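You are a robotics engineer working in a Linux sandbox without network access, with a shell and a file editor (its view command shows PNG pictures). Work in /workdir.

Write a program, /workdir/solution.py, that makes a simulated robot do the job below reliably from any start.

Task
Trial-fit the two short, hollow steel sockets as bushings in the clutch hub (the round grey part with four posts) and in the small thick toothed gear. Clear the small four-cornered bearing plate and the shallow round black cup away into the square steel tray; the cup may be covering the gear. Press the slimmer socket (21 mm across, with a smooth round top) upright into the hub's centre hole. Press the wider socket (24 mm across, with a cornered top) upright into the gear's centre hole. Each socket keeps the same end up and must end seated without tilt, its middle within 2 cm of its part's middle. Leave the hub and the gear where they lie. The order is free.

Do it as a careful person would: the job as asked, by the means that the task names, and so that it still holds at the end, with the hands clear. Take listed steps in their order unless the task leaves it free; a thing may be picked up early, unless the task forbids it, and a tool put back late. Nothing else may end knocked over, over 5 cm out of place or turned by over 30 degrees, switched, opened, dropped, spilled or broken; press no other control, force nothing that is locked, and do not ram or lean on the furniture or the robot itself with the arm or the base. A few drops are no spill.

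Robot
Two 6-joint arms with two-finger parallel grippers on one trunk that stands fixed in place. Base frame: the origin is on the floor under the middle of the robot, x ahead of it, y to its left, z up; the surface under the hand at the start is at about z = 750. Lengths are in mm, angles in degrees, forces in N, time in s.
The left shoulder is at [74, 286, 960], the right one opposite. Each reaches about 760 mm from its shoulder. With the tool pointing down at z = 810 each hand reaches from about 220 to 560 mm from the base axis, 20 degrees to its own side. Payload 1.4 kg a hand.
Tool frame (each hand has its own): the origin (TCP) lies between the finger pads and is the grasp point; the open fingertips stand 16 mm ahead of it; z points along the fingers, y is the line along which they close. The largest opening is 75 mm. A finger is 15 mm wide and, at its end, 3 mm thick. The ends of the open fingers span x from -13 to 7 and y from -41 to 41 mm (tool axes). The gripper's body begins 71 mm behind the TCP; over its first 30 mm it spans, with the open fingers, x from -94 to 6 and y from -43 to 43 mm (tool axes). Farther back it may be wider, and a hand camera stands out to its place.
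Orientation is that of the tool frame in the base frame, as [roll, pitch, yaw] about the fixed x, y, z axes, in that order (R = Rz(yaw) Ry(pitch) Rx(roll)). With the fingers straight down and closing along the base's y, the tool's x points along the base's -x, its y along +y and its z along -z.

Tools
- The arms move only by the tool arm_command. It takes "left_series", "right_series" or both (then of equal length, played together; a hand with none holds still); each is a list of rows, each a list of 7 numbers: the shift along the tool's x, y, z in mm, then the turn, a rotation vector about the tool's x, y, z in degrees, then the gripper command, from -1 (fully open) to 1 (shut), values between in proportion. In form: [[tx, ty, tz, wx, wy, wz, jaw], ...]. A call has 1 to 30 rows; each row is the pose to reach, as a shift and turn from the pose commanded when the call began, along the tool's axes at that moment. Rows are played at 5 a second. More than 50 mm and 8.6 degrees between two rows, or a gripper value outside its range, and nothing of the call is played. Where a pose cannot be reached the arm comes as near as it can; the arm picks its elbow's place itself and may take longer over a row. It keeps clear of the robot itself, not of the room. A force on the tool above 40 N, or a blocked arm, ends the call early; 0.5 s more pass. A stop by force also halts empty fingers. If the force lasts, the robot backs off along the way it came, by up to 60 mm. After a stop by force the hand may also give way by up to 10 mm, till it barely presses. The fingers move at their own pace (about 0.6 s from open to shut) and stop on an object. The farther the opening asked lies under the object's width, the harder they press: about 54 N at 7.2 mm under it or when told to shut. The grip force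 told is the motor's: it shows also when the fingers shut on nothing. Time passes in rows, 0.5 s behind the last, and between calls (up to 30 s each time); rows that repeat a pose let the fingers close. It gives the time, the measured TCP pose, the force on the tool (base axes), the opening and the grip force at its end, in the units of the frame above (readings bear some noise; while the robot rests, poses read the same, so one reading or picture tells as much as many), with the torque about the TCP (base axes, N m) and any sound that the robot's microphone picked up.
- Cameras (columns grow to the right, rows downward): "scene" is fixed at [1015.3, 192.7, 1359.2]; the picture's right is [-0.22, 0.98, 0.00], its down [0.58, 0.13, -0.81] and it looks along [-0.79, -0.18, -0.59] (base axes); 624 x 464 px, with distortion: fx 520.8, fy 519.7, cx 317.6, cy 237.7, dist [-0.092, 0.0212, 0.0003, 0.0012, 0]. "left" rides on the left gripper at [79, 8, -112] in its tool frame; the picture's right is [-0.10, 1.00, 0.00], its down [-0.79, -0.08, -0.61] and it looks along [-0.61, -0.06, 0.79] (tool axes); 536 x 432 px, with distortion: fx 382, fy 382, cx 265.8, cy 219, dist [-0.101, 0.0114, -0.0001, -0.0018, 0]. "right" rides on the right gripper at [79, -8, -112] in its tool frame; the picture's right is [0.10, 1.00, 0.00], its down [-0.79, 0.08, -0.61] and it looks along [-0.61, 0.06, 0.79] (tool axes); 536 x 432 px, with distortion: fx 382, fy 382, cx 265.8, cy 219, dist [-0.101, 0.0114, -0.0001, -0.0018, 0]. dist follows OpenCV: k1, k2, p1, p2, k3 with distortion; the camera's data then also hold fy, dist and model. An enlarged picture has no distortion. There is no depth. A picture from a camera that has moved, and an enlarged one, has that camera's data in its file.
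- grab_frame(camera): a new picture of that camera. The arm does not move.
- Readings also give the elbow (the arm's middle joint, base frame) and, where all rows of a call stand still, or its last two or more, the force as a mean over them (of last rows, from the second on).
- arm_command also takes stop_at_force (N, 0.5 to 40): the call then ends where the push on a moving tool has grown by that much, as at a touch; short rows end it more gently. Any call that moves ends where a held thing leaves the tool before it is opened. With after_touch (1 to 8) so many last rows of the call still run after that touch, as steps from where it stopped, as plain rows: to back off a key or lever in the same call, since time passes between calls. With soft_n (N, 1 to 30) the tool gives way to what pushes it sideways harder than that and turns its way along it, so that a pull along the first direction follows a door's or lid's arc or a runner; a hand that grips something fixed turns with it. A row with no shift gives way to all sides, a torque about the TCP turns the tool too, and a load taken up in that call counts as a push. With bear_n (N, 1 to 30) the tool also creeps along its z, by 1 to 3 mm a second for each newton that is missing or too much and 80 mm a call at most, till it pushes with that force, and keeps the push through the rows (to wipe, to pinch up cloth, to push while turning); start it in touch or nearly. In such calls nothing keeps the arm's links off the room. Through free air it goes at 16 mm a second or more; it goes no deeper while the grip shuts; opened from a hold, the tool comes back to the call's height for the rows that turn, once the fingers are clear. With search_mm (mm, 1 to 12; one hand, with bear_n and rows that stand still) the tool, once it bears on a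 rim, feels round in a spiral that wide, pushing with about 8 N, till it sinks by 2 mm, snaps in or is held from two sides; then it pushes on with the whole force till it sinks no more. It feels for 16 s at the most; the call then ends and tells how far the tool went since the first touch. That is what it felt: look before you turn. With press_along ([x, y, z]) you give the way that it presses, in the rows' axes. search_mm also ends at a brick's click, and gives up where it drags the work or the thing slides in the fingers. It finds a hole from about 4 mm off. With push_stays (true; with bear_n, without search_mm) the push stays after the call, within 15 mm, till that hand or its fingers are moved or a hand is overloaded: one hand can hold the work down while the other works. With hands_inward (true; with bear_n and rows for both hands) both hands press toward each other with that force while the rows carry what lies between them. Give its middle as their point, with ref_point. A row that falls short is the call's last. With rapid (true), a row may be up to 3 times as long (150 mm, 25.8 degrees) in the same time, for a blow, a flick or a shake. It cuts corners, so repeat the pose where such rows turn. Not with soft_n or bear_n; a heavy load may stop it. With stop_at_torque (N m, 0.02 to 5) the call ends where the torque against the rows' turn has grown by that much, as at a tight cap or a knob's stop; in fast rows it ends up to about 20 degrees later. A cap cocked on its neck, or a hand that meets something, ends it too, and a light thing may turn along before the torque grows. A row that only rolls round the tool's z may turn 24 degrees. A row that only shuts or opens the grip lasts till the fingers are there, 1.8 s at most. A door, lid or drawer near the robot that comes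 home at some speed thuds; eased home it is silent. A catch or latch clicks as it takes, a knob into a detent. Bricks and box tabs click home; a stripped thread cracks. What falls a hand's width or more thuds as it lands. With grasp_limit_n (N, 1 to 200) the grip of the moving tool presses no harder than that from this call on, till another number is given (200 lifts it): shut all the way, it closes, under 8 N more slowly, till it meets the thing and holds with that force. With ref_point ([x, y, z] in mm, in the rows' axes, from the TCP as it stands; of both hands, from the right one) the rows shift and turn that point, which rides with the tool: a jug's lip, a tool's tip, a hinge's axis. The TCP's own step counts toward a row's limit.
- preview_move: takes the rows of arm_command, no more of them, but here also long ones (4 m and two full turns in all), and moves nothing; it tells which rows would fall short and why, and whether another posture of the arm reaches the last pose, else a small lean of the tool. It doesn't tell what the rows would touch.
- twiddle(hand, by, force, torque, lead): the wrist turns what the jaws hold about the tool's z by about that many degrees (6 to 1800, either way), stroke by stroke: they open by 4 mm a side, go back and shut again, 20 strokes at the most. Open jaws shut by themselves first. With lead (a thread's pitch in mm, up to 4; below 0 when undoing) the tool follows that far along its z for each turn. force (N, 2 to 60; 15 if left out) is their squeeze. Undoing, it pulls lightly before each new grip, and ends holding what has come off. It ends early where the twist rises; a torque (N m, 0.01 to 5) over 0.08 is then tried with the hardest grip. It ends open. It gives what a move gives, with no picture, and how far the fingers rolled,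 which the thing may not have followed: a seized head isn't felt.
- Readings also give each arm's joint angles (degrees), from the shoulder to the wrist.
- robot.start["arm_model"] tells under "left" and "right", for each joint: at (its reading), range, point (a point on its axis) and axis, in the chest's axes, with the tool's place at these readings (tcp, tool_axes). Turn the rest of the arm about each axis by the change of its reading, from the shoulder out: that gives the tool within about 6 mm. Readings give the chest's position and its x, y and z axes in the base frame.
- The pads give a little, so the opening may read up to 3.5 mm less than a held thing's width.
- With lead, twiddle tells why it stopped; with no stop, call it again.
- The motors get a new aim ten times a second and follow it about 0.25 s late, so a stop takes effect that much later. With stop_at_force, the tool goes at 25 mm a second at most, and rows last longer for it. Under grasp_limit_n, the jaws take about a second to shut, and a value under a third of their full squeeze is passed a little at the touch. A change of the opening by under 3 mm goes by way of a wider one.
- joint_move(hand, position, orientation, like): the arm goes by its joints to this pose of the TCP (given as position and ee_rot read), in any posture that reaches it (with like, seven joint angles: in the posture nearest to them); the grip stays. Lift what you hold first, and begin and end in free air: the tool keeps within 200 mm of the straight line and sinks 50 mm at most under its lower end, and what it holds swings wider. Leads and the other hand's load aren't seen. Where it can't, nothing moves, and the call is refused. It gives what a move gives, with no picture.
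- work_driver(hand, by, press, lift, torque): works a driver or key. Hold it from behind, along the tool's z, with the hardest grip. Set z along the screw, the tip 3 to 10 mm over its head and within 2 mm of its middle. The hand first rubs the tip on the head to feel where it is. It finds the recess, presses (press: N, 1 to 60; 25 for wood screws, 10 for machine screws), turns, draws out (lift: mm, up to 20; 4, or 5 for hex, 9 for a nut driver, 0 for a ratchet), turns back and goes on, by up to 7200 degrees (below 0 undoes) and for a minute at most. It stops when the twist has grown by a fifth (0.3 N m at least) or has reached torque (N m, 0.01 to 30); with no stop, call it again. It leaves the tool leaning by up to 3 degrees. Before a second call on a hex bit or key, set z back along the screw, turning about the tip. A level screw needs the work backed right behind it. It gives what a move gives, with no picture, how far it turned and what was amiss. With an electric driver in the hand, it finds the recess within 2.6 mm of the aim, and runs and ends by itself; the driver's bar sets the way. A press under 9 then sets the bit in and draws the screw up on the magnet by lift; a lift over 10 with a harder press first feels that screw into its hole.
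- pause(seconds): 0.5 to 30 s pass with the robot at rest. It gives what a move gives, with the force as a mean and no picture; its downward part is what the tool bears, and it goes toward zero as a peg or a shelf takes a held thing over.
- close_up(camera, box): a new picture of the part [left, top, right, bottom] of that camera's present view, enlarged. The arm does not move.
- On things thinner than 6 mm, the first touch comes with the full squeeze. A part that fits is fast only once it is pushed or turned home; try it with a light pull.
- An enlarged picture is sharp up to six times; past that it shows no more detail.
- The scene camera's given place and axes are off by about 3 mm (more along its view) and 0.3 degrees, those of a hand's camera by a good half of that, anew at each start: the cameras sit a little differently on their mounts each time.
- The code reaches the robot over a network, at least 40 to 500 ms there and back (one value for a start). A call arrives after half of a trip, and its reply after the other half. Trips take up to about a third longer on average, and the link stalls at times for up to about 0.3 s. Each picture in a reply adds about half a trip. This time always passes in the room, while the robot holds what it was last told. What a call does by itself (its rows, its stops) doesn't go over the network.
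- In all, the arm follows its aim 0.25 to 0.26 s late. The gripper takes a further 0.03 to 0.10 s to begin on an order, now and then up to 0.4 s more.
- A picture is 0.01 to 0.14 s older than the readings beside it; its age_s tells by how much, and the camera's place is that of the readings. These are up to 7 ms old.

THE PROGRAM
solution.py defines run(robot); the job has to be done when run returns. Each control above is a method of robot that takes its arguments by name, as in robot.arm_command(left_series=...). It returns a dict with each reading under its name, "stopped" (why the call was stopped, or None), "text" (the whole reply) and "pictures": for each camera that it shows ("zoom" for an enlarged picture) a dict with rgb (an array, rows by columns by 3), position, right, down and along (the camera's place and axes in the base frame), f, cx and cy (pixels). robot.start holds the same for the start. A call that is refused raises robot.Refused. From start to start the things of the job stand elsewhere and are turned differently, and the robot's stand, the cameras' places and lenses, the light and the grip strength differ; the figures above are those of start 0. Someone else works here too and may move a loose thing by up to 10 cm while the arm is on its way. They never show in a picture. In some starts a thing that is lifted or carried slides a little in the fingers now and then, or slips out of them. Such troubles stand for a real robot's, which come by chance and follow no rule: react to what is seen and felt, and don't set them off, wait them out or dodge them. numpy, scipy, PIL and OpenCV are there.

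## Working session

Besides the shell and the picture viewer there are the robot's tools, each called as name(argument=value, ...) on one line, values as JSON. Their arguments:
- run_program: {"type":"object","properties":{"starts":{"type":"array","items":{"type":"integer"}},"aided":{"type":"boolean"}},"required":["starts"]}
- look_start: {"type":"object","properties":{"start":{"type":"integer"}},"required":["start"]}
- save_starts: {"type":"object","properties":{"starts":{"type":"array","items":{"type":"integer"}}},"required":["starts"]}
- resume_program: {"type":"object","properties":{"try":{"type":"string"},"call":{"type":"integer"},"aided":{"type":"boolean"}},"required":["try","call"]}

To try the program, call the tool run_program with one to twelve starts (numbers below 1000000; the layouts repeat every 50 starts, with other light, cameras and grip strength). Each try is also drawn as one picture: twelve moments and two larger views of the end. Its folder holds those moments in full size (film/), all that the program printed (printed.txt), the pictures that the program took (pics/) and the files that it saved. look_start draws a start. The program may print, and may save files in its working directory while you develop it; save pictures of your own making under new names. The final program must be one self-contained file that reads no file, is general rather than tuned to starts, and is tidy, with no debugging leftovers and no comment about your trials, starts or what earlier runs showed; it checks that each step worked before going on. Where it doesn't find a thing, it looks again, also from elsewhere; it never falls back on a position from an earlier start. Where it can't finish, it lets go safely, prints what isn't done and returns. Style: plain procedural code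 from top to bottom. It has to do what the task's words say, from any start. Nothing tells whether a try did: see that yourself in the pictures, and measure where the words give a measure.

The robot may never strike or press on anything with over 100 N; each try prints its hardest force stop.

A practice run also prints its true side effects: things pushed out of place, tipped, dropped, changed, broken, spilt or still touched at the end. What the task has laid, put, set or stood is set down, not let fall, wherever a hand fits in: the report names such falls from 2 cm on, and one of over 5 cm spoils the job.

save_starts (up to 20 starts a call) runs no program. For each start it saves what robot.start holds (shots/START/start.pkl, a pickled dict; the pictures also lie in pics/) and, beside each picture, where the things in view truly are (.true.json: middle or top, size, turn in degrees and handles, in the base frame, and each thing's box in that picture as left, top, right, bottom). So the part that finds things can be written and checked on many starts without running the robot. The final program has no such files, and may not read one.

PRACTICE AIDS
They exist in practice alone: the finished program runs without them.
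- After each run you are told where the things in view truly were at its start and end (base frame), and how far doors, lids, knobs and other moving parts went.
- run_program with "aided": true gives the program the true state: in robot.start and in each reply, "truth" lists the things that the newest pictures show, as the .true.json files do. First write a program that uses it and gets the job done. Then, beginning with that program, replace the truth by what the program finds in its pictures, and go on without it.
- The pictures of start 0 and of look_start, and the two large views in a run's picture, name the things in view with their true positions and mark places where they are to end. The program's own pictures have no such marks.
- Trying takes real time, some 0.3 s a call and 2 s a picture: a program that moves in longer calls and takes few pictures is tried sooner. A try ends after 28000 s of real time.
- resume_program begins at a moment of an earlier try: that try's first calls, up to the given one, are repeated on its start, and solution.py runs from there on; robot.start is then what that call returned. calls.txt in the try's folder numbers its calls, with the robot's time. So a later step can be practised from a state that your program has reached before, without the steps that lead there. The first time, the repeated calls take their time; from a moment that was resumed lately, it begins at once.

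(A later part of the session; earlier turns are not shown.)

```bash
cd /workdir && ls src && cat src/00*.py 2>/dev/null; cat src/20_arm.py
```

```text
10_vision.py
20_arm.py
30_survey.py
40_plan.py
50_handle.py
60_press.py
70_run.py


# ---------------------------------------------------------------- the arms' geometry

DOWN = np.diag([-1.0, 1.0, -1.0])
WRIST = np.array([-44.0, 0.0, -166.4])
SHOULDER_OUT, UPPER_ARM, FOREARM, WRIST_LINK = 20.0, 264.0, 252.3, 73.7
JOINT_LOW = np.array([-120.0, -30, 16, -65, -75, -110])
JOINT_HIGH = np.array([120.0, 110, 150, 98, 75, 110])
JOINT_SLACK = np.array([0.14, 0.6, 0.22, 0.17, 0.17, 0.2])
JOINT_STIFFNESS = np.array([24.4, 24.4, 24.4, 3.05, 3.05, 3.05])
MOST_STRAIN, MOST_BEND = 7.3, 18.0
NO_FORCE = np.zeros(3)
FULL_GAP = 75.0
TIP = 16.0


def attitude(heading, lean):
    """Tool axes with the fingers closing level, leaning outward along the heading."""
    return turn([0, 0, heading]) @ turn([0, -lean, 0]) @ DOWN


def joints_of(hand, pose):
    """Swing, shoulder, elbow (0 when stretched), wrist pitch, wrist yaw and roll for a tool pose."""
    wrist = pose["pos"] + pose["rot"] @ WRIST - BASE[hand]
    swing = bearing(wrist)
    pitch, yaw, roll = Rotation.from_matrix(turn([0, 0, -swing]) @ pose["rot"] @ DOWN).as_euler("YXZ")
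    out = norm(wrist[:2]) - SHOULDER_OUT + WRIST_LINK * np.sin(pitch)
    up = wrist[2] + WRIST_LINK * np.cos(pitch)
    elbow = np.arccos(np.clip((out ** 2 + up ** 2 - UPPER_ARM ** 2 - FOREARM ** 2) / (2 * UPPER_ARM * FOREARM), -1, 1))
    shoulder = np.arctan2(out, up) - np.arctan2(FOREARM * np.sin(elbow), UPPER_ARM + FOREARM * np.cos(elbow))
    return np.r_[swing, np.degrees([shoulder, elbow, np.pi + pitch - shoulder - elbow, yaw, roll])]


def pose_of(hand, joints):
    shoulder, forearm, link = np.radians(np.cumsum(joints[1:4]))
    wrist = sum(length * np.array([np.sin(a), 0, np.cos(a)])
                for length, a in ((UPPER_ARM, shoulder), (FOREARM, forearm), (WRIST_LINK, link)))
    swing = turn([0, 0, joints[0]])
    rot = swing @ turn([0, np.degrees(link) - 180, 0]) @ turn([joints[4], 0, 0]) @ turn([0, 0, joints[5]]) @ DOWN
    return {"pos": BASE[hand] + swing @ (wrist + [SHOULDER_OUT, 0, 0]) - rot @ WRIST, "rot": rot}


def folded(swing):
    return np.array([swing, 9.0, 74.0, 94.0, 0.0, 0.0])


def shifted(pose, shift):
    return dict(pose, pos=pose["pos"] + shift)


def placed(frame, points):
    return frame["pos"] + points @ frame["rot"].T


def compose(frame, local):
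    return dict(local, pos=frame["pos"] + frame["rot"] @ local["pos"], rot=frame["rot"] @ local["rot"])


def relative(frame, pose):
    return dict(pose, pos=(pose["pos"] - frame["pos"]) @ frame["rot"], rot=frame["rot"].T @ pose["rot"])


def finger_sections(gap, side):
    """Corners of cross-sections of one finger in the tool frame, from its tip to its root."""
    return np.array([[[x, side * (gap / 2 + y), z] for x in (back, 7) for y in (0, thick)]
                     for z, back, thick in ((TIP, -8, 3), (-14, -32, 8), (-45, -56, 19), (-68, -92, 26))], float)


def finger_edges(gap):
    edges = []
    for side in (-1, 1):
        for start, end, count in (([4.2, 0, 14.5], [-4.8, 0, 14.5], 20), ([-9.8, 0, 11.5], [-30.8, 0.1, -15.5], 25),
                                  ([6.2, 3.15, 12.5], [6.2, 7, -11.5], 25), ([6.2, 0.8, 14.8], [6.2, 2.2, 14.8], 10)):
            edges.append(line(*(np.add([start, end], [0, gap / 2, 0]) * [1, side, 1]), count))
    return np.vstack(edges)


def gripper_points(gap):
    """Points on the fingers, and points on the gripper's body, camera and wrist, in the tool frame."""
    fingers = []
    for side in (-1, 1):
        sections = finger_sections(gap, side)
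        edges = np.vstack([np.linspace(a, b, 6) for a, b in zip(sections, sections[1:])])
        fingers.append(np.linspace(edges[:, :2], edges[:, 2:], 4).reshape(-1, 3))
    body = [[x, y, z] for x in np.linspace(-94, 7, 6) for y in np.linspace(-62, 62, 7) for z in (-71, -100)]
    camera = [[86 + x, y, -121 + z] for x, z in ((-17, 0), (17, 0), (0, 17), (9, 9)) for y in (-20, 0, 20)]
    rod = [[x, y, -116] for x in (10, 30, 50) for y in (-12, 12)]
    wrist = [ring(38, z, middle=WRIST[:2])[::15, :3] for z in (-130, -165, -200)]
    return np.vstack(fingers), np.vstack([body, camera, rod, *wrist])


# ---------------------------------------------------------------- knowing where a hand is

def read_pose(job, hand):
    reading = job["reading"]
    return {"pos": np.array(reading[hand + "_position"], float),
            "rot": Rotation.from_euler("xyz", reading[hand + "_ee_rot"], degrees=True).as_matrix()}


def gap_of(job, hand):
    return job["reading"][hand + "_finger_gap"]


def corrected(job, hand, pose):
    """The true pose that goes with a pose as the motors read it."""
    return {"pos": pose["pos"] + job[hand]["shift"], "rot": pose["rot"] @ job[hand]["twist"]}


def true_pose(job, hand):
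    return corrected(job, hand, read_pose(job, hand))


def joints_for(job, hand, pose):
    """The joint readings at which the tool truly has this pose."""
    return joints_of(hand, {"pos": pose["pos"] - job[hand]["shift"], "rot": pose["rot"] @ job[hand]["twist"].T})


def enlarged(job, view, box):
    """A new picture of this part of the view, with the camera where the view has it."""
    reply = job["robot"].close_up(camera=view["camera"], box=[int(round(v)) for v in box])
    return compose(view, relative(view["as_read"], view_of(reply["pictures"]["zoom"])))


def close_up(job, view, point, radius):
    size = np.array(view["rgb"].shape[1::-1], float)
    half = np.clip(radius * view["f"][0] / norm(point - view["pos"]) / size[1], 1 / 12, 1 / 2) * size
    middle = np.clip(project(view, point), half, size - half)
    return enlarged(job, view, np.r_[middle - half, middle + half])


def grab(job, camera):
    view = view_of(job["robot"].grab_frame(camera=camera)["pictures"][camera])
    return dict(view, camera=camera, as_read={"pos": view["pos"], "rot": view["rot"]})


def hull(name):
    return np.vstack([ring(radius, z)[::3, :3] for radius, top in SOLIDS[name] for z in (0, top)])


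def masked(job, hand, view, with_load=True):
    """The view with a mask over the gripper and what it holds."""
    solids = [np.array([[x, y, z] for x in (-94, 7) for y in (-70, 70) for z in (-62, -90)], float)]
    for side in (-1, 1):
        sections = finger_sections(gap_of(job, hand) - 1, side)
        solids += [np.vstack(pair) for pair in zip(sections, sections[1:])]
    if with_load and "held" in job[hand]:
        solids.append(placed(job[hand]["held"], hull(job[hand]["held"]["kind"])))
    hidden = np.zeros(view["rgb"].shape[:2], np.uint8)
    for solid in solids:
        pixels = project(view, placed(true_pose(job, hand), solid))
        cv2.fillConvexPoly(hidden, cv2.convexHull(pixels.astype(np.int32)), 255)
    return dict(view, hidden=hidden)


def measure_mount(job, hand):
    """Find from the fingertips in its picture how the hand's camera sits on the gripper."""
    tool = read_pose(job, hand)
    zoom = close_up(job, grab(job, hand), tool["pos"], 42)
    fingers = dict(tool, kind="fingers", edges=finger_edges(gap_of(job, hand)))
    slide = [3, 3, 3, 0, 0, 0]
    fingers = max((fitted([zoom], shifted(fingers, zoom["rot"] @ [a, b, 0]), slide)
                   for a in (-2.5, 0, 2.5) for b in (-2.5, 0, 2.5)), key=lambda f: f["score"])
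    fingers = fitted([zoom], fitted([zoom], fingers, slide), slide)
    if fingers["score"] > job[hand].get("mount", {"score": -1})["score"]:
        job[hand]["mount"] = relative(zoom, dict(tool, score=fingers["score"],
                                                 pos=(fingers if fingers["score"] > 0.6 else tool)["pos"]))


def look(job, hand):
    """A picture from the hand's camera; where the bench's grain is recognised, it corrects the hand's pose."""
    arm = job[hand]
    camera_on_tool = relative(arm["mount"], dict(grab(job, hand), pos=np.zeros(3), rot=np.eye(3)))
    guess = compose(true_pose(job, hand), camera_on_tool)
    view = next(filter(None, (located(guess, job["chart"], searches) for searches in GRAIN_SEARCHES)), None)
    if view:
        tool, read = compose(view, arm["mount"]), read_pose(job, hand)
        arm["shift"], arm["twist"] = tool["pos"] - read["pos"], read["rot"].T @ tool["rot"]
    return masked(job, hand, dict(view or guess, sure=bool(view)))


# ---------------------------------------------------------------- moving

def play(job, hand, rows, touching=False):
    """Send rows of six numbers with the hand's present grip. Tells whether they ran to their end.

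    A stop is an error, unless the move was meant to touch and the fingers have kept their hold."""
    jaw, gap = float(np.clip(1 - 2 * job[hand]["gap"] / FULL_GAP, -1, 1)), gap_of(job, hand)
    job["reading"] = job["robot"].arm_command(**{hand + "_series": [[float(v) for v in row] + [jaw] for row in rows]})
    stopped = job["reading"]["stopped"]
    if stopped:
        job[hand].update(lead=np.zeros(6), strain=np.zeros(6), force=NO_FORCE)
        if not touching or abs(gap_of(job, hand) - gap) > 3:
            raise RuntimeError(f"the {hand} arm was stopped: {stopped}")
    return not stopped


def set_gap(job, hand, gap):
    job[hand]["gap"] = gap
    play(job, hand, np.zeros((3, 6)))


def strain(job, hand, joints, force):
    """How far each joint's command has to lie beyond the joint for the held part's foot to give this force.

    The soft arm counts as blocked when its command runs too far ahead, which caps the force."""
    if not force.any():
        return np.zeros(6)
    point = job[hand]["held"]["pos"] if "held" in job[hand] else TIP * UP
    true = joints_of(hand, corrected(job, hand, pose_of(hand, joints)))
    places = np.array([placed(pose_of(hand, true + change), point) for change in np.vstack([np.eye(6), -np.eye(6)])])
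    beyond = (places[:6] - places[6:]) / 2 @ force / JOINT_STIFFNESS
    return beyond / max(1, abs(beyond).max() / MOST_STRAIN, abs(beyond[1:4].sum()) / MOST_BEND)


def follow(job, hand, path, push=None, ramp=None):
    """Go through joint positions. Each joint's command leads by what its friction holds back.

    In a move that is meant to touch, the force grows to push within the first ramp rows."""
    arm = job[hand]
    shares = (np.arange(1, len(path) + 1) / (ramp or len(path))).clip(0, 1)
    forces = arm["force"] + np.outer(shares, (NO_FORCE if push is None else push) - arm["force"])
    for done in range(0, len(path), 30):
        begin = last = joints_of(hand, read_pose(job, hand))
        lead = arm["lead"]
        start = pose_of(hand, last + lead + arm["strain"])
        rows = []
        for joints, force in zip(path[done:done + 30], forces[done:]):
            lead = np.clip(lead + 5 * (joints - last), -JOINT_SLACK, JOINT_SLACK)
            beyond = strain(job, hand, joints, force)
            step = relative(start, pose_of(hand, joints + lead + beyond))
            rows.append(np.r_[step["pos"], turn_vector(step["rot"])])
            last = joints
        if not play(job, hand, rows, push is not None):
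            return
        end = joints_of(hand, read_pose(job, hand))
        arm.update(lead=last + lead - end, strain=beyond, force=force)
        if push is None:
            dragged = (end - begin) * np.sign(lead) > 0.2
            arm["lead"] = np.where(dragged, 0.9 * np.sign(lead) * JOINT_SLACK, arm["lead"].clip(-JOINT_SLACK, JOINT_SLACK))


def straight(job, hand, goal, step=8.0, push=None, then=()):
    """Move the tool along a straight line to a true pose, easing in, and then through further poses."""
    start = true_pose(job, hand)
    change = np.r_[goal["pos"] - start["pos"], turn_vector(goal["rot"] @ start["rot"].T)]
    loading = strain(job, hand, joints_for(job, hand, goal), NO_FORCE if push is None else push) - job[hand]["strain"]
    count = int(max(norm(change[:3]) / step, norm(change[3:]) / 4) + norm(loading) / 2)
    speeds = np.r_[np.ones(count + 1), 0.62, 0.45, 0.3, 0.12]
    poses = [nudged(start, change * share) for share in speeds.cumsum() / speeds.sum()]
    follow(job, hand, [joints_for(job, hand, pose) for pose in [*poses, *then]], push, len(poses))


def joint_path(hand, stations):
    """Joint positions through the stations, spaced to suit one row each."""
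    path = []
    for a, b in zip(stations, stations[1:]):
        poses = [pose_of(hand, joints) for joints in np.linspace(a, b, 9)]
        steps = [relative(p, q) for p, q in zip(poses, poses[1:])]
        count = int(8 * max(max(norm(s["pos"]) / 24, norm(turn_vector(s["rot"])) / 5) for s in steps)) + 2
        path += list(np.linspace(a, b, count)[1:])
    return path


def arrived(job, hand, goal, within):
    miss = relative(goal, true_pose(job, hand))
    return norm((goal["rot"] @ miss["pos"]) * [1, 1, 0.7]) < within and norm(turn_vector(miss["rot"])) < 1.5 * within


def settle(job, hand, goal, within):
    """Bring the tool to a true pose, checking by the hand's camera. Gives the last view."""
    for _ in range(5):
        for _ in range(3):
            straight(job, hand, goal)
            if arrived(job, hand, goal, within):
                break
        view = look(job, hand)
        if arrived(job, hand, goal, within):
            break
    return view


def swing_to(job, hand, swing):
    """Fold the arm, high above everything, and swing it round."""
    joints = joints_of(hand, read_pose(job, hand))
    if abs(joints - folded(swing)).max() > 4:
        follow(job, hand, joint_path(hand, [joints, folded(joints[0]), folded(swing)]))


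def reach_out(job, hand, pose):
    follow(job, hand, joint_path(hand, [joints_of(hand, read_pose(job, hand)), joints_for(job, hand, pose)]))


def park(job, hand):
    """Lift the empty hand straight up, then swing it out of the way."""
    for _ in range(5):
        pose = true_pose(job, hand)
        if pose["pos"][2] < TABLE + 75:
            straight(job, hand, shifted(pose, (TABLE + 90 - pose["pos"][2]) * UP))
    job[hand]["gap"] = FULL_GAP
    swing_to(job, hand, 75 * np.sign(BASE[hand][1]))
```

```bash
cd /workdir && cat src/30_survey.py
```

```text
# ---------------------------------------------------------------- finding the parts

HOST = {"wide": "gear", "slim": "hub"}
MOUTH = {"wide": 14.9, "slim": 18.3}
SEAT_DEPTH = 14.2
TRAY_FLOOR = 4.0
SOLIDS = {"hub": [(56, 6), (39, 21), (29, 32)], "gear": [(29, 15)], "cup": [(28, 15)], "plate": [(34, 5), (16, 12)],
          "slim": [(11, 28)], "wide": [(12, 28)], "stool": [(112, 167)]}
WORK_LOW, WORK_HIGH = np.array([120, -620]), np.array([820, 560])


def score(part):
    return part["score"]


def best_fit(view, guesses):
    fits = [dict(fitted([view], guess), sight=guess["pos"] - view["pos"]) for guess in guesses]
    return max(fits, key=score, default={"score": 0})


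def at_level(part, z):
    """The part moved along the line of sight on which it was found, till its foot is at height z."""
    return shifted(part, part["sight"] * (z - part["pos"][2]) / part["sight"][2])


def in_tray(job, name):
    parts = job["parts"]
    return name in parts and "tray" in parts and abs(relative(parts["tray"], parts[name])["pos"][:2]).max() < 70


def mouth_of(job, name):
    return job["parts"][HOST[name]]["pos"] + MOUTH[name] * UP


def depth_of(job, name):
    """How deep a socket stands in its part's hole."""
    if not {name, HOST[name]} <= set(job["parts"]):
        return -np.inf
    off = mouth_of(job, name) - job["parts"][name]["pos"]
    return off[2] if norm(off[:2]) < 5 else -np.inf


def mosaic(job, view, across):
    size = np.array(view["rgb"].shape[1::-1])
    tile = size / (across - 0.5)
    corners = np.linspace(0, size - tile, across)
    return stitched([enlarged(job, view, [x, y, x + tile[0], y + tile[1]]) for x in corners[:, 0] for y in corners[:, 1]])


def find(view, name, foot, expected, apart=None):
    """The best fit of a part in the view: where it is expected, else anywhere. apart is a place that is taken."""
    areas = [(expected[name]["pos"] - 15, expected[name]["pos"] + 15, 1)] if name in expected else []
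    best = {"score": 0}
    for low, high, count in areas + [(WORK_LOW, WORK_HIGH, 6)]:
        if score(best) < 0.8:
            guesses = [guess for guess in candidates(view, name, low, high, count, foot)
                       if apart is None or norm((guess["pos"] - apart)[:2]) > 25]
            best = max(best, best_fit(view, guesses), key=score)
    log('  search', name, best.get('pos'), round(score(best), 2))
    return best


def uncovered(view, parts, corner, shape, cell, z):
    """Where a top view of the plane at height z shows none of these parts."""
    free = np.ones(shape, np.float32)
    for name, part in parts.items():
        if name == "tray":
            points = np.array([[x, y, top] for x in (-87, 87) for y in (-87, 87) for top in (0, 40)])
        else:
            points = hull(name) * [1.06, 1.06, 1]
        cells = (on_level(view, project(view, placed(part, points)), z)[:, :2] - corner) / cell
        cv2.fillConvexPoly(free, cv2.convexHull(cells[:, ::-1].astype(np.int32)), 0)
    return free


def small_things(view, parts, count):
    """Places where something of a socket's size stands out alone on the bench, and how clearly it does."""
    cell, z = 0.7, TABLE + 20
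    shape = ((WORK_HIGH - WORK_LOW) / cell).astype(int)
    rgb, seen = top_view(view, view["rgb"], WORK_LOW, shape, cell, z)
    power = edge_field(rgb, 0.6)[..., 2]
    free = seen * uncovered(view, parts, WORK_LOW, shape, cell, z)
    strong = power / (power + 12 * np.median(power[seen]) + 1e-6)
    edge_rows = np.flatnonzero((cv2.dilate(strong * seen, np.ones((7, 1))) > 0.7)[:450, 400:1400].mean(1) > 0.6)
    free[:max(edge_rows, default=0)] = 0
    log('  bench edge', WORK_LOW[0] + cell * max(edge_rows, default=0))
    radii = cell * norm(np.dstack(np.mgrid[-40:41, -40:41]))
    disc, band = (area / np.float32(area.sum()) for area in ((radii > 4) & (radii < 12), (radii > 19) & (radii < 28)))
    inner, outer, room = (cv2.filter2D(image, -1, kernel) for image, kernel in
                          ((strong * free, disc), (strong * free, band), (free, band)))
    contrast = inner - 1.3 * (outer + 0.02) / (room + 0.02)
    found = []
    for _ in range(count):
        _, best, _, (j, i) = cv2.minMaxLoc(contrast)
        found.append((np.r_[WORK_LOW + cell * np.array([i, j]), z], best))
        cv2.circle(contrast, (j, i), 30, -1, -1)
    return found


def search(job, view, large, expected):
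    """Add to the known parts those that this view shows."""
    parts = job["parts"]
    for name in ["tray", "hub", "cup", "gear", "plate"] + ["stool"] * (view["camera"] == "scene"):
        if name not in parts:
            apart = parts["cup"]["pos"] if name == "gear" and "cup" in parts else None
            part = find(large, name, TABLE + 8 * (name == "cup"), expected, apart)
            if score(part) > 0.68:
                parts[name] = part
    for name in ("cup", "plate"):
        if name in parts:
            covering = name == "cup" and "gear" not in parts
            parts[name] = at_level(parts[name], TABLE + (TRAY_FLOOR if in_tray(job, name) else MOUTH["wide"] * covering))
    search_sockets(job, view, large, expected)


def chart_of(view, parts):
    """The bench's grain as the scene camera sees it, without the things that stand on it."""
    return grain(view, MAP_CORNER, MAP_SHAPE) * uncovered(view, parts, MAP_CORNER, MAP_SHAPE, MAP_CELL, TABLE)


def missing(job):
    hidden = ["gear"] * ("cup" in job["parts"] and not in_tray(job, "cup"))
    return [name for name in ("tray", "hub", "gear", "cup", "plate", *SOCKETS) if name not in [*job["parts"], *hidden]]


def survey(job):
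    """Find all parts anew: with the scene camera, and what that does not show, with the hands' cameras."""
    expected, job["parts"] = job["parts"], {}
    job["scene"] = grab(job, "scene")
    large = mosaic(job, job["scene"], 4)
    search(job, job["scene"], large, expected)
    job["chart"] = chart_of(large, job["parts"])
    for hand, swing in (("left", -25), ("right", 25), ("left", 10), ("right", -15), ("left", -50), ("right", 50)):
        if missing(job):
            swing_to(job, hand, swing)
            view = look(job, hand)
            search(job, view, mosaic(job, view, 3), expected)
            park(job, hand)


def sighted(job, hand, view, name, levels=()):
    """Find a part again from close by, at its known height or one of the other levels."""
    part, kind = job["parts"][name], "posts" if name == "hub" else name
    radius, top = SOLIDS[name][0][0], SOLIDS[name][-1][1]
    zoom = masked(job, hand, close_up(job, view, part["pos"] + top / 2 * UP, min(radius + 16, 48)))
    guesses = [dict(guess, kind=kind) for guess in [part] + [at_level(part, z) for z in levels]]
    for place in [guess["pos"] for guess in guesses]:
        guesses += candidates(zoom, kind, place - 10, place + 10, 3, place[2])
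    found = best_fit(zoom, guesses)
    log('  sighted', name, found['pos'], found['pos'] - part['pos'], round(score(found), 2), 'yaw', round(bearing(found['rot'][:, 0]), 1))
    if score(found) < 0.5:
        raise RuntimeError(f"the {name} is not where it was")
    job["parts"][name] = found
    return found


def sight_load(job, hand, view):
    """Find how far the held socket has slid along its axis between the fingers, or swung round in them."""
    held = job[hand]["held"]
    socket = compose(true_pose(job, hand), held)
    zoom = close_up(job, view, placed(socket, SOCKET_HEIGHT / 2 * UP), 26)
    zoom = relative(socket, masked(job, hand, zoom, with_load=False))
    slid = max((fitted([zoom], dict(held, pos=z * UP, rot=np.eye(3)), [0.05, 0.05, 3, 0, 0, 3])
                for z in range(-9, 5)), key=score)
    swings = [turn([0, pitch, 0]) for pitch in range(-18, 37, 6)]
    swung = max((fitted([zoom], dict(held, pos=18 * UP + rot @ ((z - 18) * UP), rot=rot), [2, 0.05, 3, 0, 8, 3])
                 for rot in swings for z in range(-8, 5, 2)), key=score)
    log('  load', slid['pos'], round(score(slid), 2), swung['pos'], turn_vector(swung['rot']), round(score(swung), 2))
    askew = score(swung) > score(slid) + 0.1
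    job[hand]["held"] = compose(held, swung if askew else dict(slid, rot=np.eye(3)))
    if askew and norm(turn_vector(swung["rot"])) > 5 or max(score(slid), score(swung)) < 0.55:
        raise RuntimeError("the socket sits askew in the fingers")
```

```bash
cd /workdir && cat src/40_plan.py src/50_handle.py
```

```text
# ---------------------------------------------------------------- choosing hands and grips

GRIP_LEVEL = {"cup": 5.5, "plate": 5.5, "slim": 11.0, "wide": 10.0}
PRESS_LEVEL = 19.0
GRIP_WIDTH = {"cup": 55.0, "plate": 30.0, "slim": 17.0, "wide": 20.0}
OPENING = {"cup": 75.0, "plate": 46.0, "slim": 40.0, "wide": 42.0}
HOOK_TILT, SCAN = 6.0, 26.0


def clearance(job, points, without=()):
    """The least distance between these points and the known things on the bench."""
    least = np.inf
    for name, part in job["parts"].items():
        if name not in without:
            local = (points - part["pos"]) @ part["rot"]
            if name == "tray":
                solids = [(abs(abs(local[:, :2]).max(1) - 82) - 4, 40)]
            else:
                solids = [(norm(local[:, :2]) - radius, top) for radius, top in SOLIDS[name]]
            least = min(least, *(np.maximum(beside, local[:, 2] - top).min() for beside, top in solids))
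    return least


def shortfall(value, least, enough):
    return np.inf if value < least else (max(enough - value, 0) / (enough - least)) ** 2


def awkwardness(job, hand, pose, shape, touching):
    """A cost for how near a pose comes to the joints' ends, the bench and other things."""
    joints = joints_for(job, hand, pose)
    cost = 2 * shortfall(np.minimum(joints - JOINT_LOW, JOINT_HIGH - joints).min(), 4, 28)
    if cost < np.inf:
        fingers, body = (placed(pose, points) for points in shape)
        cost += shortfall(clearance(job, fingers, touching), 2, 12)
        cost += shortfall(min(clearance(job, body), body[:, 2].min() - TABLE), 6, 25)
    return cost


def grip_pose(name, foot, heading, lean, level=None):
    """The tool's pose when it holds a part that stands at foot, with the fingertips at that level above it."""
    rot = attitude(heading, lean)
    corner = foot + turn([0, 0, heading]) @ [-7.5 * np.cos(np.radians(2 * lean)), 0, level or GRIP_LEVEL[name]]
    return {"pos": corner - rot @ [7, 0, TIP], "rot": rot}


def squared_up(part, heading):
    """The nearest heading at which the fingers meet a socket's flats."""
    return heading + wrap(yaw_of(part) - heading, 60) * (part["kind"] in SOCKETS)


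def tray_spots(job, name):
    """Places on the tray's floor with their costs: clear of what lies there, and leaving room for the next thing."""
    tray, radius = job["parts"]["tray"], SOLIDS[name][0][0]
    spots = []
    for local in [np.array([x, y, TRAY_FLOOR]) for x in (-36, 0, 36) for y in (-36, 0, 36) if x or y]:
        spot = placed(tray, local)
        room = clearance(job, spot[None] - 50 * UP, [name]) - radius
        spots.append((shortfall(room, 6, 14) * 0.3 + 0.3 * (0 in local), spot))
    return [entry for entry in spots if entry[0] < np.inf]


def first(entry):
    return entry[0]


def best_delivery(job, hand, name, lean):
    """Cost, place and heading for leaving a part that is held with this lean."""
    shape = gripper_points(GRIP_WIDTH[name] + 10)
    if name in SOCKETS:
        spots = [(0, job["parts"][HOST[name]]["pos"] + MOUTH[name] * UP)]
        swings = [(0, 0), (-SCAN, -HOOK_TILT), (SCAN, -HOOK_TILT)]
    else:
        spots, swings = tray_spots(job, name), [(0, 0)]
    options = [(np.inf, None, None)]
    for cost, spot in spots:
        for aside in (0, -15, 15, -30, 30):
            heading = bearing(spot - BASE[hand]) + aside
            worst = max(awkwardness(job, hand, grip_pose(name, spot, heading + twist, lean + tilt), shape,
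                                    [name, HOST.get(name)]) for twist, tilt in swings)
            options.append((cost + worst + (aside / 60) ** 2, spot, heading))
    return min(options, key=first)


def grip_level(job, name):
    return PRESS_LEVEL if name in SOCKETS and depth_of(job, name) > 2 else GRIP_LEVEL[name]


def opening(job, name):
    """How wide the fingers go round a part; there is little room round a socket that stands in its part."""
    return GRIP_WIDTH[name] + 10 if name in SOCKETS and depth_of(job, name) > -3 else OPENING[name]


def best_plan(job, name, hands=HANDS):
    """The hand, lean and heading that suit both picking a part up and leaving it, or None."""
    part, shape = job["parts"][name], gripper_points(opening(job, name))
    under = [other for other, thing in job["parts"].items() if norm((thing["pos"] - part["pos"])[:2]) < 20]
    plans = [(np.inf, None)]
    for hand in hands:
        ahead = bearing(part["pos"] - BASE[hand])
        headings = {round(squared_up(part, ahead + aside), 1) for aside in range(-60, 61, 12)}
        for lean in range(0, 49, 3):
            cost, heading = min((awkwardness(job, hand, grip_pose(name, part["pos"], heading, lean, grip_level(job, name)), shape, under)
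                                 + ((heading - ahead) / 90) ** 2, heading) for heading in headings)
            cost += ((lean - 13) / 30) ** 2
            if cost < min(plans, key=first)[0]:
                plans.append((cost + best_delivery(job, hand, name, lean)[0], (hand, heading, lean)))
    log('  plan', name, min(plans, key=first))
    return min(plans, key=first)[1]


# ---------------------------------------------------------------- picking up, carrying and setting down

def hover(job, hand, pose):
    """Bring an empty hand over a pose from high above, and find out where it truly is."""
    swing_to(job, hand, joints_for(job, hand, pose)[0])
    look(job, hand)
    reach_out(job, hand, shifted(pose, 70 * UP))
    return look(job, hand)


def approach(job, name):
    """Bring a hand's open fingers just above a part. Gives the hand, heading and lean, or None if none reaches."""
    hands = list(HANDS)
    while plan := best_plan(job, name, hands):
        hand = plan[0]
        hover(job, hand, grip_pose(name, job["parts"][name]["pos"], *plan[1:]))
        if plan := best_plan(job, name, [hand]):
            job[hand]["gap"] = opening(job, name)
            view = settle(job, hand, shifted(grip_pose(name, job["parts"][name]["pos"], *plan[1:]), 30 * UP), 2.5)
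            sighted(job, hand, view, name, [TABLE, TABLE + MOUTH["wide"]] if name == "cup" else [])
            return plan
        hands.remove(hand)
        park(job, hand)
    return None


def pick_up(job, name, hand, heading, lean):
    """Close the fingers on a part. Gives the heading of the grip."""
    part, gap = job["parts"][name], job[hand]["gap"]
    heading = squared_up(part, heading)
    pose = grip_pose(name, part["pos"], heading, lean, grip_level(job, name))
    view = settle(job, hand, pose, 1.5)
    if not arrived(job, hand, pose, 2.3):
        raise RuntimeError(f"the fingers did not get round the {name}")
    if norm(sighted(job, hand, view, name)["pos"] - part["pos"]) > 4:
        raise RuntimeError(f"the {name} has moved")
    set_gap(job, hand, 0)
    if abs(gap_of(job, hand) - GRIP_WIDTH[name]) > 3.5:
        set_gap(job, hand, gap)
        raise RuntimeError(f"the fingers have missed the {name}")
    look(job, hand)
    job[hand]["origin"] = (part["pos"], heading)
    held = relative(true_pose(job, hand), dict(job["parts"].pop(name), rot=turn([0, 0, heading])))
    job[hand]["held"] = dict(held, pos=held["pos"] * [1, 0, 1])
    return heading


def holding_pose(job, hand, foot, heading, tilt=0.0):
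    """The tool's pose at which the held part stands at foot, upright or tilted so that its far edge is low."""
    held = job[hand]["held"]
    rot = turn([0, 0, heading]) @ turn([0, tilt, 0]) @ held["rot"].T
    return {"pos": foot - rot @ held["pos"], "rot": rot}


def carry(job, hand, goal):
    """Take the held part to above the goal, no higher than the things on the way call for. Gives the last view."""
    held, start = job[hand]["held"], true_pose(job, hand)
    start, goal = (shifted(pose, (TABLE - compose(pose, held)["pos"][2]) * UP) for pose in (start, goal))
    change = np.r_[goal["pos"] - start["pos"], turn_vector(goal["rot"] @ start["rot"].T)]
    points = np.vstack([*gripper_points(gap_of(job, hand)), placed(held, ring(SOLIDS[held["kind"]][0][0] + 4, 0)[::4, :3])])
    swept = np.vstack([placed(nudged(start, change * share), points) for share in np.linspace(0, 1, 30)])
    height = next((h for h in range(19, 250, 3) if clearance(job, swept + h * UP) > 8), 250)
    settle(job, hand, shifted(start, height * UP), 3)
    legs = int(norm(change[:3]) / 110) + 1
    for leg in range(1, legs + 1):
        straight(job, hand, shifted(nudged(start, change * leg / legs), height * UP), 12)
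        view = look(job, hand)
    return view


def release(job, hand, widening):
    """Stop pushing, open the fingers and note where the part has been left."""
    straight(job, hand, true_pose(job, hand), push=NO_FORCE)
    part = compose(true_pose(job, hand), job[hand].pop("held"))
    job["parts"][part["kind"]] = part
    set_gap(job, hand, gap_of(job, hand) + widening)


def set_down(job, hand, pose):
    settle(job, hand, shifted(pose, 7 * UP), 2)
    straight(job, hand, shifted(pose, -UP), 2, push=-3 * UP)
    release(job, hand, 11)


def check_tray(job, view):
    place = job["parts"]["tray"]["pos"]
    views = [view, close_up(job, job["scene"], place, 230)]
    found = [tray for view in views for tray in candidates(view, "tray", place - 120, place + 120, 1)]
    log('  check_tray', [(t['pos'] - place, round(t['match'], 2)) for t in found])
    if not any(norm(tray["pos"] - place) < 9 for tray in found):
        raise RuntimeError("the tray is not where it was")


def drag_pose(hand, foot, lean, roll):
    """The tool's pose with the edge of its shut fingers on the plate's boss; on its side the hand reaches farthest."""
    heading = bearing(foot - BASE[hand])
    rot = attitude(heading, lean) @ turn([0, 0, roll])
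    return {"pos": foot + turn([0, 0, heading]) @ [-6, 0, 12] - rot @ [0, -3 * np.sign(roll), TIP], "rot": rot}


def draw_plate_nearer(job):
    """Slide a plate that lies too far out for a grip towards the arm that serves the tray."""
    foot, shape = job["parts"]["plate"]["pos"], gripper_points(0)
    home = min(BASE.values(), key=lambda base: norm(base - job["parts"]["tray"]["pos"]))
    room = min(clearance(job, foot[None] - 50 * UP, ["plate"]) - 0.5, 40)
    shifts = [turn([0, 0, angle]) @ [length, 0, 0] for angle in range(0, 360, 10) for length in (30, 50, 70)]
    shift = min((s for s in shifts if clearance(job, np.linspace(foot, foot + s, 12) - 50 * UP, ["plate"]) > room),
                key=lambda s: norm(foot + s - home), default=np.zeros(3))
    cost, hand, lean, roll = min(
        (max(awkwardness(job, hand, drag_pose(hand, place, lean, roll), shape, ["plate"]) for place in (foot, foot + shift))
         + (lean / 60) ** 2, hand, lean, roll) for hand in HANDS for lean in range(15, 58, 3) for roll in (-90, 90))
    log('  drag', cost, hand, lean, roll, shift)
    if cost == np.inf:
        raise RuntimeError("the plate is out of reach")
    hover(job, hand, drag_pose(hand, foot, lean, roll))
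    job[hand]["gap"] = 0
    view = settle(job, hand, shifted(drag_pose(hand, foot, lean, roll), 15 * UP), 2)
    foot = sighted(job, hand, view, "plate")["pos"]
    settle(job, hand, shifted(drag_pose(hand, foot, lean, roll), 3 * UP), 1.5)
    for share in np.linspace(0, 1, 5):
        straight(job, hand, drag_pose(hand, foot + share * shift, lean, roll), 3, push=-5 * UP + 3 * unit(share * shift))
        look(job, hand)
    straight(job, hand, shifted(true_pose(job, hand), 5 * UP), push=NO_FORCE)
    job["parts"]["plate"] = shifted(job["parts"]["plate"], shift)


def clear_away(job, name):
    plan = approach(job, name)
    if not plan and name == "plate":
        return draw_plate_nearer(job)
    if not plan:
        raise RuntimeError(f"no hand reaches both the {name} and the tray")
    hand, _, lean = plan
    pick_up(job, name, *plan)
    _, spot, heading = best_delivery(job, hand, name, lean)
    if spot is None:
        raise RuntimeError("the tray is out of reach")
    pose = holding_pose(job, hand, spot, heading)
    check_tray(job, carry(job, hand, pose))
    set_down(job, hand, pose)
```

```bash
cd /workdir && cat src/60_press.py src/70_run.py dev/hook.py dev/aided.py dev/exp10.py dev/base.py dev/util.py dev/ed.py show.sh tilts.sh
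```

```text
# ---------------------------------------------------------------- pressing a socket in

ENTRY_FORCE = {"wide": 15.0, "slim": 19.0}
SEAT_FORCE = {"wide": 19.0, "slim": 24.0}
TWIST_STEP = 5.0
SPLINE_FROM_POST, SPLINE_PITCH = 12.6, 15.0


def foot_of(job, hand):
    return placed(true_pose(job, hand), job[hand]["held"]["pos"])


def in_step(job, name, heading):
    """The nearest heading at which the held socket can mesh with the hub's splines."""
    if name == "slim":
        return heading + wrap(yaw_of(job["parts"]["hub"]) + SPLINE_FROM_POST - heading, SPLINE_PITCH)
    return heading


def rock(job, hand, heading, tilt, force, swings):
    """Bear on the socket where it is, twisting it to and fro. Gives its foot's place from the hole's mouth."""
    name, foot, frame = job[hand]["held"]["kind"], foot_of(job, hand), turn([0, 0, heading])
    aside = ((foot - mouth_of(job, name)) @ frame)[1]
    poses = [holding_pose(job, hand, foot, heading + twist, tilt) for twist in [0] + [3, 4, 0, -3, -4, 0] * swings]
    straight(job, hand, poses[0], push=force * frame @ [0.1, np.clip(-0.05 * aside, -0.1, 0.1), -1], then=poses[1:])
    view = look(job, hand)
    host = fitted([view], fitted([view], job["parts"][HOST[name]]))
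    job["parts"][HOST[name]] = host if score(host) > 0.65 else sighted(job, hand, view, HOST[name])
    off = (foot_of(job, hand) - mouth_of(job, name)) @ frame
    log('  ROCK hd %.0f t%.0f' % (heading, tilt), off, 'ph %.0f' % (heading - in_step(job, name, heading)), 'Fz', job['reading'][hand + '_ft_force'][2], rel(name))
    return off


def is_cocked(off):
    """Whether the hand has run on beyond the hole, as when the socket hangs on its rim and swings in the fingers."""
    return off[0] > 2.8 and off[2] > -8 or norm(off[:2]) > 6


def land(job, hand, name, heading):
    """Set the tilted socket down just short of its hole, so that its low edge dips into it."""
    mouth = mouth_of(job, name)
    pose = holding_pose(job, hand, mouth + turn([0, 0, heading]) @ [-2.5, 0, 0], heading, HOOK_TILT)
    settle(job, hand, shifted(pose, 5 * UP), 1.3)
    for below in (2, 4, 6):
        straight(job, hand, shifted(pose, -below * UP), 2, push=NO_FORCE)
        if foot_of(job, hand)[2] < mouth[2] + 0.5:
            break
    log('  LAND', below, (foot_of(job, hand) - mouth) @ turn([0, 0, heading]))


def twist_in(job, hand, name, headings):
    """Press the low edge against the hole's wall and turn on through the headings till the socket sinks.

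    Gives the heading at which it did, or None."""
    rim, yaw = -1.0, yaw_of(job["parts"][HOST[name]])
    for heading in headings:
        off = rock(job, hand, heading, HOOK_TILT, ENTRY_FORCE[name], 1)
        rim = max(rim, off[2])
        turned = abs(wrap(yaw_of(job["parts"][HOST[name]]) - yaw, 90))
        if not is_cocked(off) and (off[2] < rim - 0.9 or turned > 3):
            heading = in_step(job, name, heading)
            off = rock(job, hand, heading, HOOK_TILT / 3, ENTRY_FORCE[name], int(off[2] > rim - 5))
        if is_cocked(off):
            break
        if off[2] < rim - 3.2 or turned > 9:
            return heading
    return None


def grip_higher(job, hand, name, heading):
    """Shift the fingers to the top of a socket that has entered its hole."""
    release(job, hand, 7)
    socket = job["parts"][name]
    socket = dict(socket, pos=np.r_[mouth_of(job, name)[:2], socket["pos"][2]], rot=turn([0, 0, heading]))
    lean = np.degrees(np.arccos(-true_pose(job, hand)["rot"][2, 2])) + HOOK_TILT / 3
    settle(job, hand, grip_pose(name, socket["pos"], heading, lean, PRESS_LEVEL), 1.5)
    set_gap(job, hand, 0)
    look(job, hand)
    job[hand]["held"] = relative(true_pose(job, hand), socket)
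    del job["parts"][name]
    log('  REGRIP', job[hand]['held']['pos'], gap_of(job, hand), rel(name))


def push_home(job, hand, name, heading):
    """Stand the socket upright and press it down till it sinks no more. Gives its depth."""
    depth = 0.0
    for count in range(12):
        off = rock(job, hand, heading, 0, SEAT_FORCE[name], 2)
        progress, depth = -off[2] - depth, -off[2]
        if is_cocked(off):
            return 0.0
        if progress < 0.8 and (depth > SEAT_DEPTH - 2 or count > 3):
            break
    return depth


def lift_off(job, hand, name):
    """Raise the hand a little from the socket's part. If the part comes along, set it down again and give False."""
    straight(job, hand, true_pose(job, hand), push=NO_FORCE)
    look(job, hand)
    down, host = true_pose(job, hand), job["parts"][HOST[name]]
    view = settle(job, hand, shifted(down, 11 * UP), 3)
    guesses = [host, compose(true_pose(job, hand), relative(down, host))]
    for _ in range(3):
        guesses = [fitted([view], guess, [5, 5, 5, 2, 2, 5]) for guess in guesses]
    stayed = max(guesses, key=score)["pos"][2] < TABLE + 2.5
    log('  LIFT', stayed, [(g['pos'] - host['pos'], round(score(g), 2)) for g in guesses])
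    if not stayed:
        straight(job, hand, down, 2, push=-2 * UP)
    return stayed


def leave_socket(job, hand, name):
    """Let go of a socket in its hole, and see that the fingers do not take the part with them."""
    release(job, hand, 6)
    for twist in (10, -20, 10):
        if lift_off(job, hand, name):
            return
        set_gap(job, hand, gap_of(job, hand))
        straight(job, hand, nudged(true_pose(job, hand), np.array([0, 0, 0, 0, 0, twist])), push=-6 * UP)


def press_in(job, name):
    plan = approach(job, name)
    if not plan:
        raise RuntimeError(f"no hand reaches both the {name} socket and the {HOST[name]}")
    hand, heading, lean = plan
    entered = depth_of(job, name) > 2
    heading = pick_up(job, name, *plan)
    if entered and (push_home(job, hand, name, heading) > 8 or not lift_off(job, hand, name)):
        return leave_socket(job, hand, name)
    _, spot, middle = best_delivery(job, hand, name, lean)
    if spot is None:
        raise RuntimeError(f"the {HOST[name]} is out of reach")
    view = carry(job, hand, holding_pose(job, hand, spot, middle))
    for way in (1, -1, 1, -1):
        sight_load(job, hand, view)
        sighted(job, hand, view, HOST[name])
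        headings = middle + wrap(in_step(job, name, middle) - middle, TWIST_STEP) + way * TWIST_STEP * np.r_[-4, -4:5]
        land(job, hand, name, headings[0])
        heading = twist_in(job, hand, name, headings)
        if heading is not None:
            grip_higher(job, hand, name, heading)
        if heading is not None and push_home(job, hand, name, heading) > 8 or not lift_off(job, hand, name):
            return leave_socket(job, hand, name)
        view = look(job, hand)
    raise RuntimeError(f"the {name} socket did not go in")


# ---------------------------------------------------------------- the job

ORDER = ("cup", "plate", "wide", "slim")


def is_done(job, name):
    return depth_of(job, name) > SEAT_DEPTH - 2 if name in SOCKETS else in_tray(job, name)


def put_back(job, hand):
    """Set down what the hand holds where it came from. A socket that sticks in its hole stays there."""
    name = job[hand]["held"]["kind"]
    if name in SOCKETS and norm(foot_of(job, hand) - mouth_of(job, name) + 8 * UP) < 14 and not lift_off(job, hand, name):
        return leave_socket(job, hand, name)
    straight(job, hand, true_pose(job, hand), push=NO_FORCE)
    pose = holding_pose(job, hand, *job[hand]["origin"])
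    carry(job, hand, pose)
    set_down(job, hand, pose)


def let_go(job, hand):
    """Put back what the hand still holds, and take the hand out of the way."""
    for _ in range(3):
        try:
            if "held" in job[hand] and gap_of(job, hand) > 5:
                put_back(job, hand)
            job[hand].pop("held", None)
            park(job, hand)
            return
        except (RuntimeError, job["robot"].Refused) as trouble:
            log('TROUBLE in let_go', trouble)
            print("While letting go:", trouble)


def run(robot):
    job = {"robot": robot, "reading": robot.start, "parts": {}}
    for hand in HANDS:
        job[hand] = {"shift": np.zeros(3), "twist": np.eye(3), "lead": np.zeros(6), "strain": np.zeros(6),
                     "force": NO_FORCE, "gap": FULL_GAP}
        measure_mount(job, hand)
        let_go(job, hand)
    tries = dict.fromkeys(ORDER, 0)
    while True:
        survey(job)
        undone = [name for name in ORDER if not is_done(job, name)]
        ready = [name for name in undone if tries[name] < MOST_TRIES and {name, HOST.get(name, "tray")} <= set(job["parts"])]
        if not ready:
            break
        name = ready[0]
        tries[name] += 1
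        log('STEP', name)
        try:
            (press_in if name in SOCKETS else clear_away)(job, name)
        except (RuntimeError, robot.Refused) as trouble:
            log('TROUBLE', trouble)
            print("Starting over:", trouble)
        for hand in HANDS:
            let_go(job, hand)
    print("Not done: " + ", ".join(undone) if undone else "All done.")

# ======== development hooks
import pickle,time,sys
np.set_printoptions(precision=1,suppress=True,linewidth=200)
LOG=open('log.txt','w')
def log(*a): print(*a,file=LOG,flush=True)
NAMES={'clutch lifter plate':'plate','steel soaking tray':'tray','socket21':'slim','socket24':'wide','clutch hub':'hub','oil spinner cup':'cup','primary drive gear':'gear','low round stool':'stool'}
TR={}; CF=open('calls.pkl','wb')
def rel(n):
    if n not in TR or HOST[n] not in TR: return ''
    return 'true %s H%d yaw %d tilt %d'%(np.subtract(TR[n]['centre'],TR[HOST[n]]['centre']).astype(int),TR[HOST[n]]['yaw'],wrap(TR[n]['yaw']-TR[HOST[n]]['yaw'],45),TR[n]['tilt'])
def note_truth(r):
    for t in r.get('truth') or []:
        n=t['name']
        if n=='socket': n+=str(int(t['size'][0]))
        if n in NAMES:
            n=NAMES[n]; k=lambda t:(t['centre'],t['yaw'],t['tilt'])
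            if n not in TR or k(TR[n])!=k(t): log('      TRUE',n,*k(t),t['foot_top_z'])
            TR[n]=t
class Spy:
    def __init__(s,robot): s.r=robot; s.start=robot.start; s.Refused=robot.Refused; s.n=0; s.pic=0; note_truth(s.start)
    def __getattr__(s,name):
        def f(**kw):
            r=getattr(s.r,name)(**kw); s.n+=1
            if r.get('pictures'): s.pic+=1
            if name=='arm_command':
                h='left' if 'left_series' in kw else 'right'; o={k:v for k,v in kw.items() if 'series' not in k}
                ex={k:v for k,v in r.items() if not k.startswith(('left_','right_','chest')) and 'joints allow' not in k and k not in('text','truth','pictures','clock') and v is not None}
                log('    #%d t%.0f'%(s.n,r['clock']),h[0],len(kw[h+'_series']),r[h+'_position'],'F',r[h+'_ft_force'],'gap',r[h+'_finger_gap'],r[h+'_gripper_force'],o or '','EXTRA' if ex else '',ex or '')
            if name=='arm_command': pickle.dump((s.n,kw,{k:v for k,v in r.items() if k not in('text','truth','pictures')}),CF); CF.flush()
            note_truth(r); r.pop('truth',None)
            return r
        return f
VF=open('views.pkl','wb')
def keep(job,v,tag):
    pickle.dump(dict({k:v[k] for k in('pos','rot','f','c','dist')},pic=job['robot'].pic,tag=tag,truth=dict(TR),sure=v.get('sure'),
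        gaps={h:gap_of(job,h) for h in HANDS},held={h:job[h].get('held') for h in HANDS if h in job},
        tools={h:true_pose(job,h) for h in HANDS if h in job},parts={k:dict(p) for k,p in job['parts'].items() if p}),VF); VF.flush()
_look=look
def look(job,hand,*a):
    v=_look(job,hand,*a); p=true_pose(job,hand); keep(job,v,'look '+hand)
    log('    look pic',job['robot'].pic,hand[0],v.get('agreeing'),'tool',p['pos'],Rotation.from_matrix(p['rot']@DOWN).as_euler('ZYX',degrees=True),'shift',job[hand]['shift'],turn_vector(job[hand]['twist']))
    return v
_enlarged=enlarged
def enlarged(job,view,box):
    f=sys._getframe(1); names=[]
    while f and len(names)<4: names.append(f.f_code.co_name); f=f.f_back
    v=_enlarged(job,view,box); keep(job,v,'zoom '+view['camera']+' '+' '.join(names))
    if 'mosaic' not in names: log('    zoom pic',job['robot'].pic,view['camera'])
    return v
_run=run
def run(robot):
    t=time.time(); robot=Spy(robot)
    try: _run(robot)
    except Exception as e:
        import traceback; log(traceback.format_exc()); print("CRASH",repr(e))
    finally: print('real %.0f s, cpu %.0f, calls %d, pics %d'%(time.time()-t,time.process_time(),robot.n,robot.pic))
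MOST_TRIES=4
def search_sockets(job,view,large,expected):
    P=job['parts']; N=[n for n in('hub','tray','gear','cup','plate') if n in P and n in TR]
    A=np.array([TR[n]['centre'][:2] for n in N]); B=np.array([P[n]['pos'][:2] for n in N])
    M=cv2.estimateAffinePartial2D(A,B,method=cv2.RANSAC,ransacReprojThreshold=4)[0]
    for n in SOCKETS:
        if n in TR and n not in P and TR[n]['tilt']<10:
            p=np.r_[M@np.r_[TR[n]['centre'][:2],1],TR[n]['foot_top_z'][0]]
            z=close_up(job,view,p+14*UP,25); P[n]=best_fit(z,[dict(kind=n,pos=p+[a,b,0],rot=turn([0,0,TR[n]['yaw']])) for a in(-2,0,2) for b in(-2,0,2)]+candidates(z,n,p-9,p+9,3,p[2])); log('  search',n,P[n]['pos'],round(P[n]['score'],2))
MOST_TRIES=3
ORDER=('cup','wide','slim')
def missing(job): return [n for n in('hub',) if n not in job['parts']]
import os,sys
os.chdir('/workdir'); sys.path.insert(0,'/workdir')
import glob as _g
for _f in sorted(_g.glob('src/*.py'))+['dev/util.py']: exec(compile(open(_f).read(),_f,'exec'))
import pickle,json,time,sys,glob,os
from mont import mont
np.set_printoptions(precision=2,suppress=True,linewidth=200)
NAMES={'clutch lifter plate':'plate','steel soaking tray':'tray','socket21':'slim','socket24':'wide','clutch hub':'hub','oil spinner cup':'cup','primary drive gear':'gear','low round stool':'stool'}
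def truth(tr):
    T={}
    for t in tr:
        n=t['name']
        if n=='socket': n+=str(int(t['size'][0]))
        if n in NAMES: T[NAMES[n]]=t
    return T
def loadpic(f):
    f=f.replace('.png',''); p=json.load(open(f+'.json')); p['rgb']=cv2.imread(f+'.png')[...,::-1]; return view_of(p)
def draw(view,part,size=400,text='',pts=True):
    P,_=outline(view,part); px=project(view,P); c=(px.max(0)+px.min(0))/2; h=(px.max(0)-px.min(0)).max()*0.7+5
    s=size/2/h; M=np.array([[s,0,size/2-c[0]*s],[0,s,size/2-c[1]*s]])
    im=cv2.warpAffine(view['rgb'],M,(size,size),flags=cv2.INTER_CUBIC)
    im=np.ascontiguousarray((255*(im.clip(0,255)/255)**0.7).astype(np.uint8)[...,::-1])
    if pts:
        for p in (px-c)*s+size/2: cv2.circle(im,tuple(np.round(p*8).astype(int)),6,(0,255,0),-1,cv2.LINE_AA,3)
    cv2.putText(im,text,(3,14),0,0.45,(0,255,255),1)
    return im
def loadrun(run):
    run=f'/workdir/runs/{run}'; fs=[f for f in sorted(glob.glob(run+'/pics/*.png'),key=lambda f:int(os.path.basename(f).split('_')[0])) if not os.path.basename(f).startswith('000')]
    f=open(run+'/views.pkl','rb'); V={}
    while 1:
        try: v=pickle.load(f)
        except EOFError: break
        v['file']=fs[v['pic']-1]; V[v['pic']]=v
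    return V,fs
def full(v): return dict(v,rgb=cv2.imread(v['file'])[...,::-1].astype(np.float32))
def loadcalls(run):
    f=open(f'/workdir/runs/{run}'+'/calls.pkl','rb'); C=[]
    while 1:
        try: C.append(pickle.load(f))
        except EOFError: return C
def calibrate(kind,fn,p0,scenes,free=[3,3,0,0,0,5],rounds=3,step=0.1):
    """scenes: list of (views, part). coordinate search on mean edge strength."""
    p=np.array(p0,float)
    def val(p):
        t=0
        for views,part in scenes:
            for v in views:
                _,_,_,ac,pw,_=edge_profiles(v,dict(part,edges=fn(p)),np.zeros(1)); t+=(ac/(pw+0.05**2)).mean()
        return t/sum(len(v) for v,_ in scenes)
    for r in range(rounds):
        scenes[:]=[(v,fitted(v,dict(q,edges=fn(p)),free)) for v,q in scenes]
        for i in range(len(p)):
            c=[p+np.eye(len(p))[i]*d*step for d in range(-8,9)]; p=max(c,key=val)
        print(p,round(val(p),3),np.array([q['score'] for _,q in scenes]))
    return p
def log(*a): pass
def fakejob(v):
    job={'parts':v['parts'],'reading':{}}
    for h in v['tools']:
        job[h]={'shift':np.zeros(3),'twist':np.eye(3)}
        if v['held'][h]: job[h]['held']=v['held'][h]
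        job['reading'].update({h+'_position':v['tools'][h]['pos'],h+'_ee_rot':Rotation.from_matrix(v['tools'][h]['rot']).as_euler('xyz',degrees=True),h+'_finger_gap':v['gaps'][h]})
    return job
def crop(v,p,r,size=230):
    im=cv2.imread(v['file']); c=project(v,np.array(p,float)); s=size/2/(r*v['f'][0]/norm(np.array(p)-v['pos']))
    return (255*(cv2.warpAffine(im,np.array([[s,0,size/2-c[0]*s],[0,s,size/2-c[1]*s]]),(size,size),flags=cv2.INTER_CUBIC)/255)**0.7).astype(np.uint8)
def surveys(run):
    V,fs=loadrun(run); vs=[v for v in V.values() if 'scene' in v['tag'] and 'mosaic' in v['tag']]
    return [vs[i:i+16] for i in range(0,len(vs),16)],V
def true_in_scene(v,name):
    P=v['parts']; TR=v['truth']; N=[n for n in('hub','tray','gear','cup','plate') if n in P and n in TR]
    M=cv2.estimateAffinePartial2D(np.array([TR[n]['centre'][:2] for n in N]),np.array([P[n]['pos'][:2] for n in N]),method=cv2.RANSAC,ransacReprojThreshold=4)[0]
    return np.r_[M@np.r_[TR[name]['centre'][:2],1],TR[name]['centre'][2]]
def latest_runs(pat='02[1-9]'):
    R={}
    for r in sorted(glob.glob(f'/workdir/runs/{pat}_*')): R[int(r.split('start')[1])]=os.path.basename(r)
    return [R[k] for k in sorted(R)]
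def sub(f,a,b):
    f='/workdir/'+f; s=open(f).read(); assert s.count(a)==1,(f,a,s.count(a)); open(f,'w').write(s.replace(a,b))
def between(f,a,b,new):
    f='/workdir/'+f; s=open(f).read(); i=s.index(a); j=s.index(b,i) if b else len(s); open(f,'w').write(s[:i]+new+s[j:])
#!/bin/bash
# show.sh run step [pattern]
awk '/^STEP/{p=($2=="'$2'")} p' /workdir/runs/$1/log.txt | grep -E "${3:-^(STEP|TROUBLE|  LAND|  LIFT|  REGRIP|  ROCK|  load)}" | cut -c1-140 | sed 's/  */ /g; s/\[ /[/g; s/ ROCK hd//; s/ true//; s/array//g; s/tilt /t/g'
for r in runs/$1_*; do b=$(basename $r); echo ${b#*start} W: $(./show.sh $b wide "^  (ROCK|REGRIP|LAND)" | awk '{if($1=="LAND")printf "L "; else if($1=="REGRIP")printf "R/%s ",$NF; else printf "%s/%s ", $2, $NF}' | sed 's/t//g' | cut -c1-110) S: $(./show.sh $b slim "^  (ROCK|REGRIP|LAND)" | awk '{if($1=="LAND")printf "L "; else if($1=="REGRIP")printf "R/%s ",$NF; else printf "%s/%s ", $2, $NF}' | sed 's/t//g'| cut -c1-110); done
```

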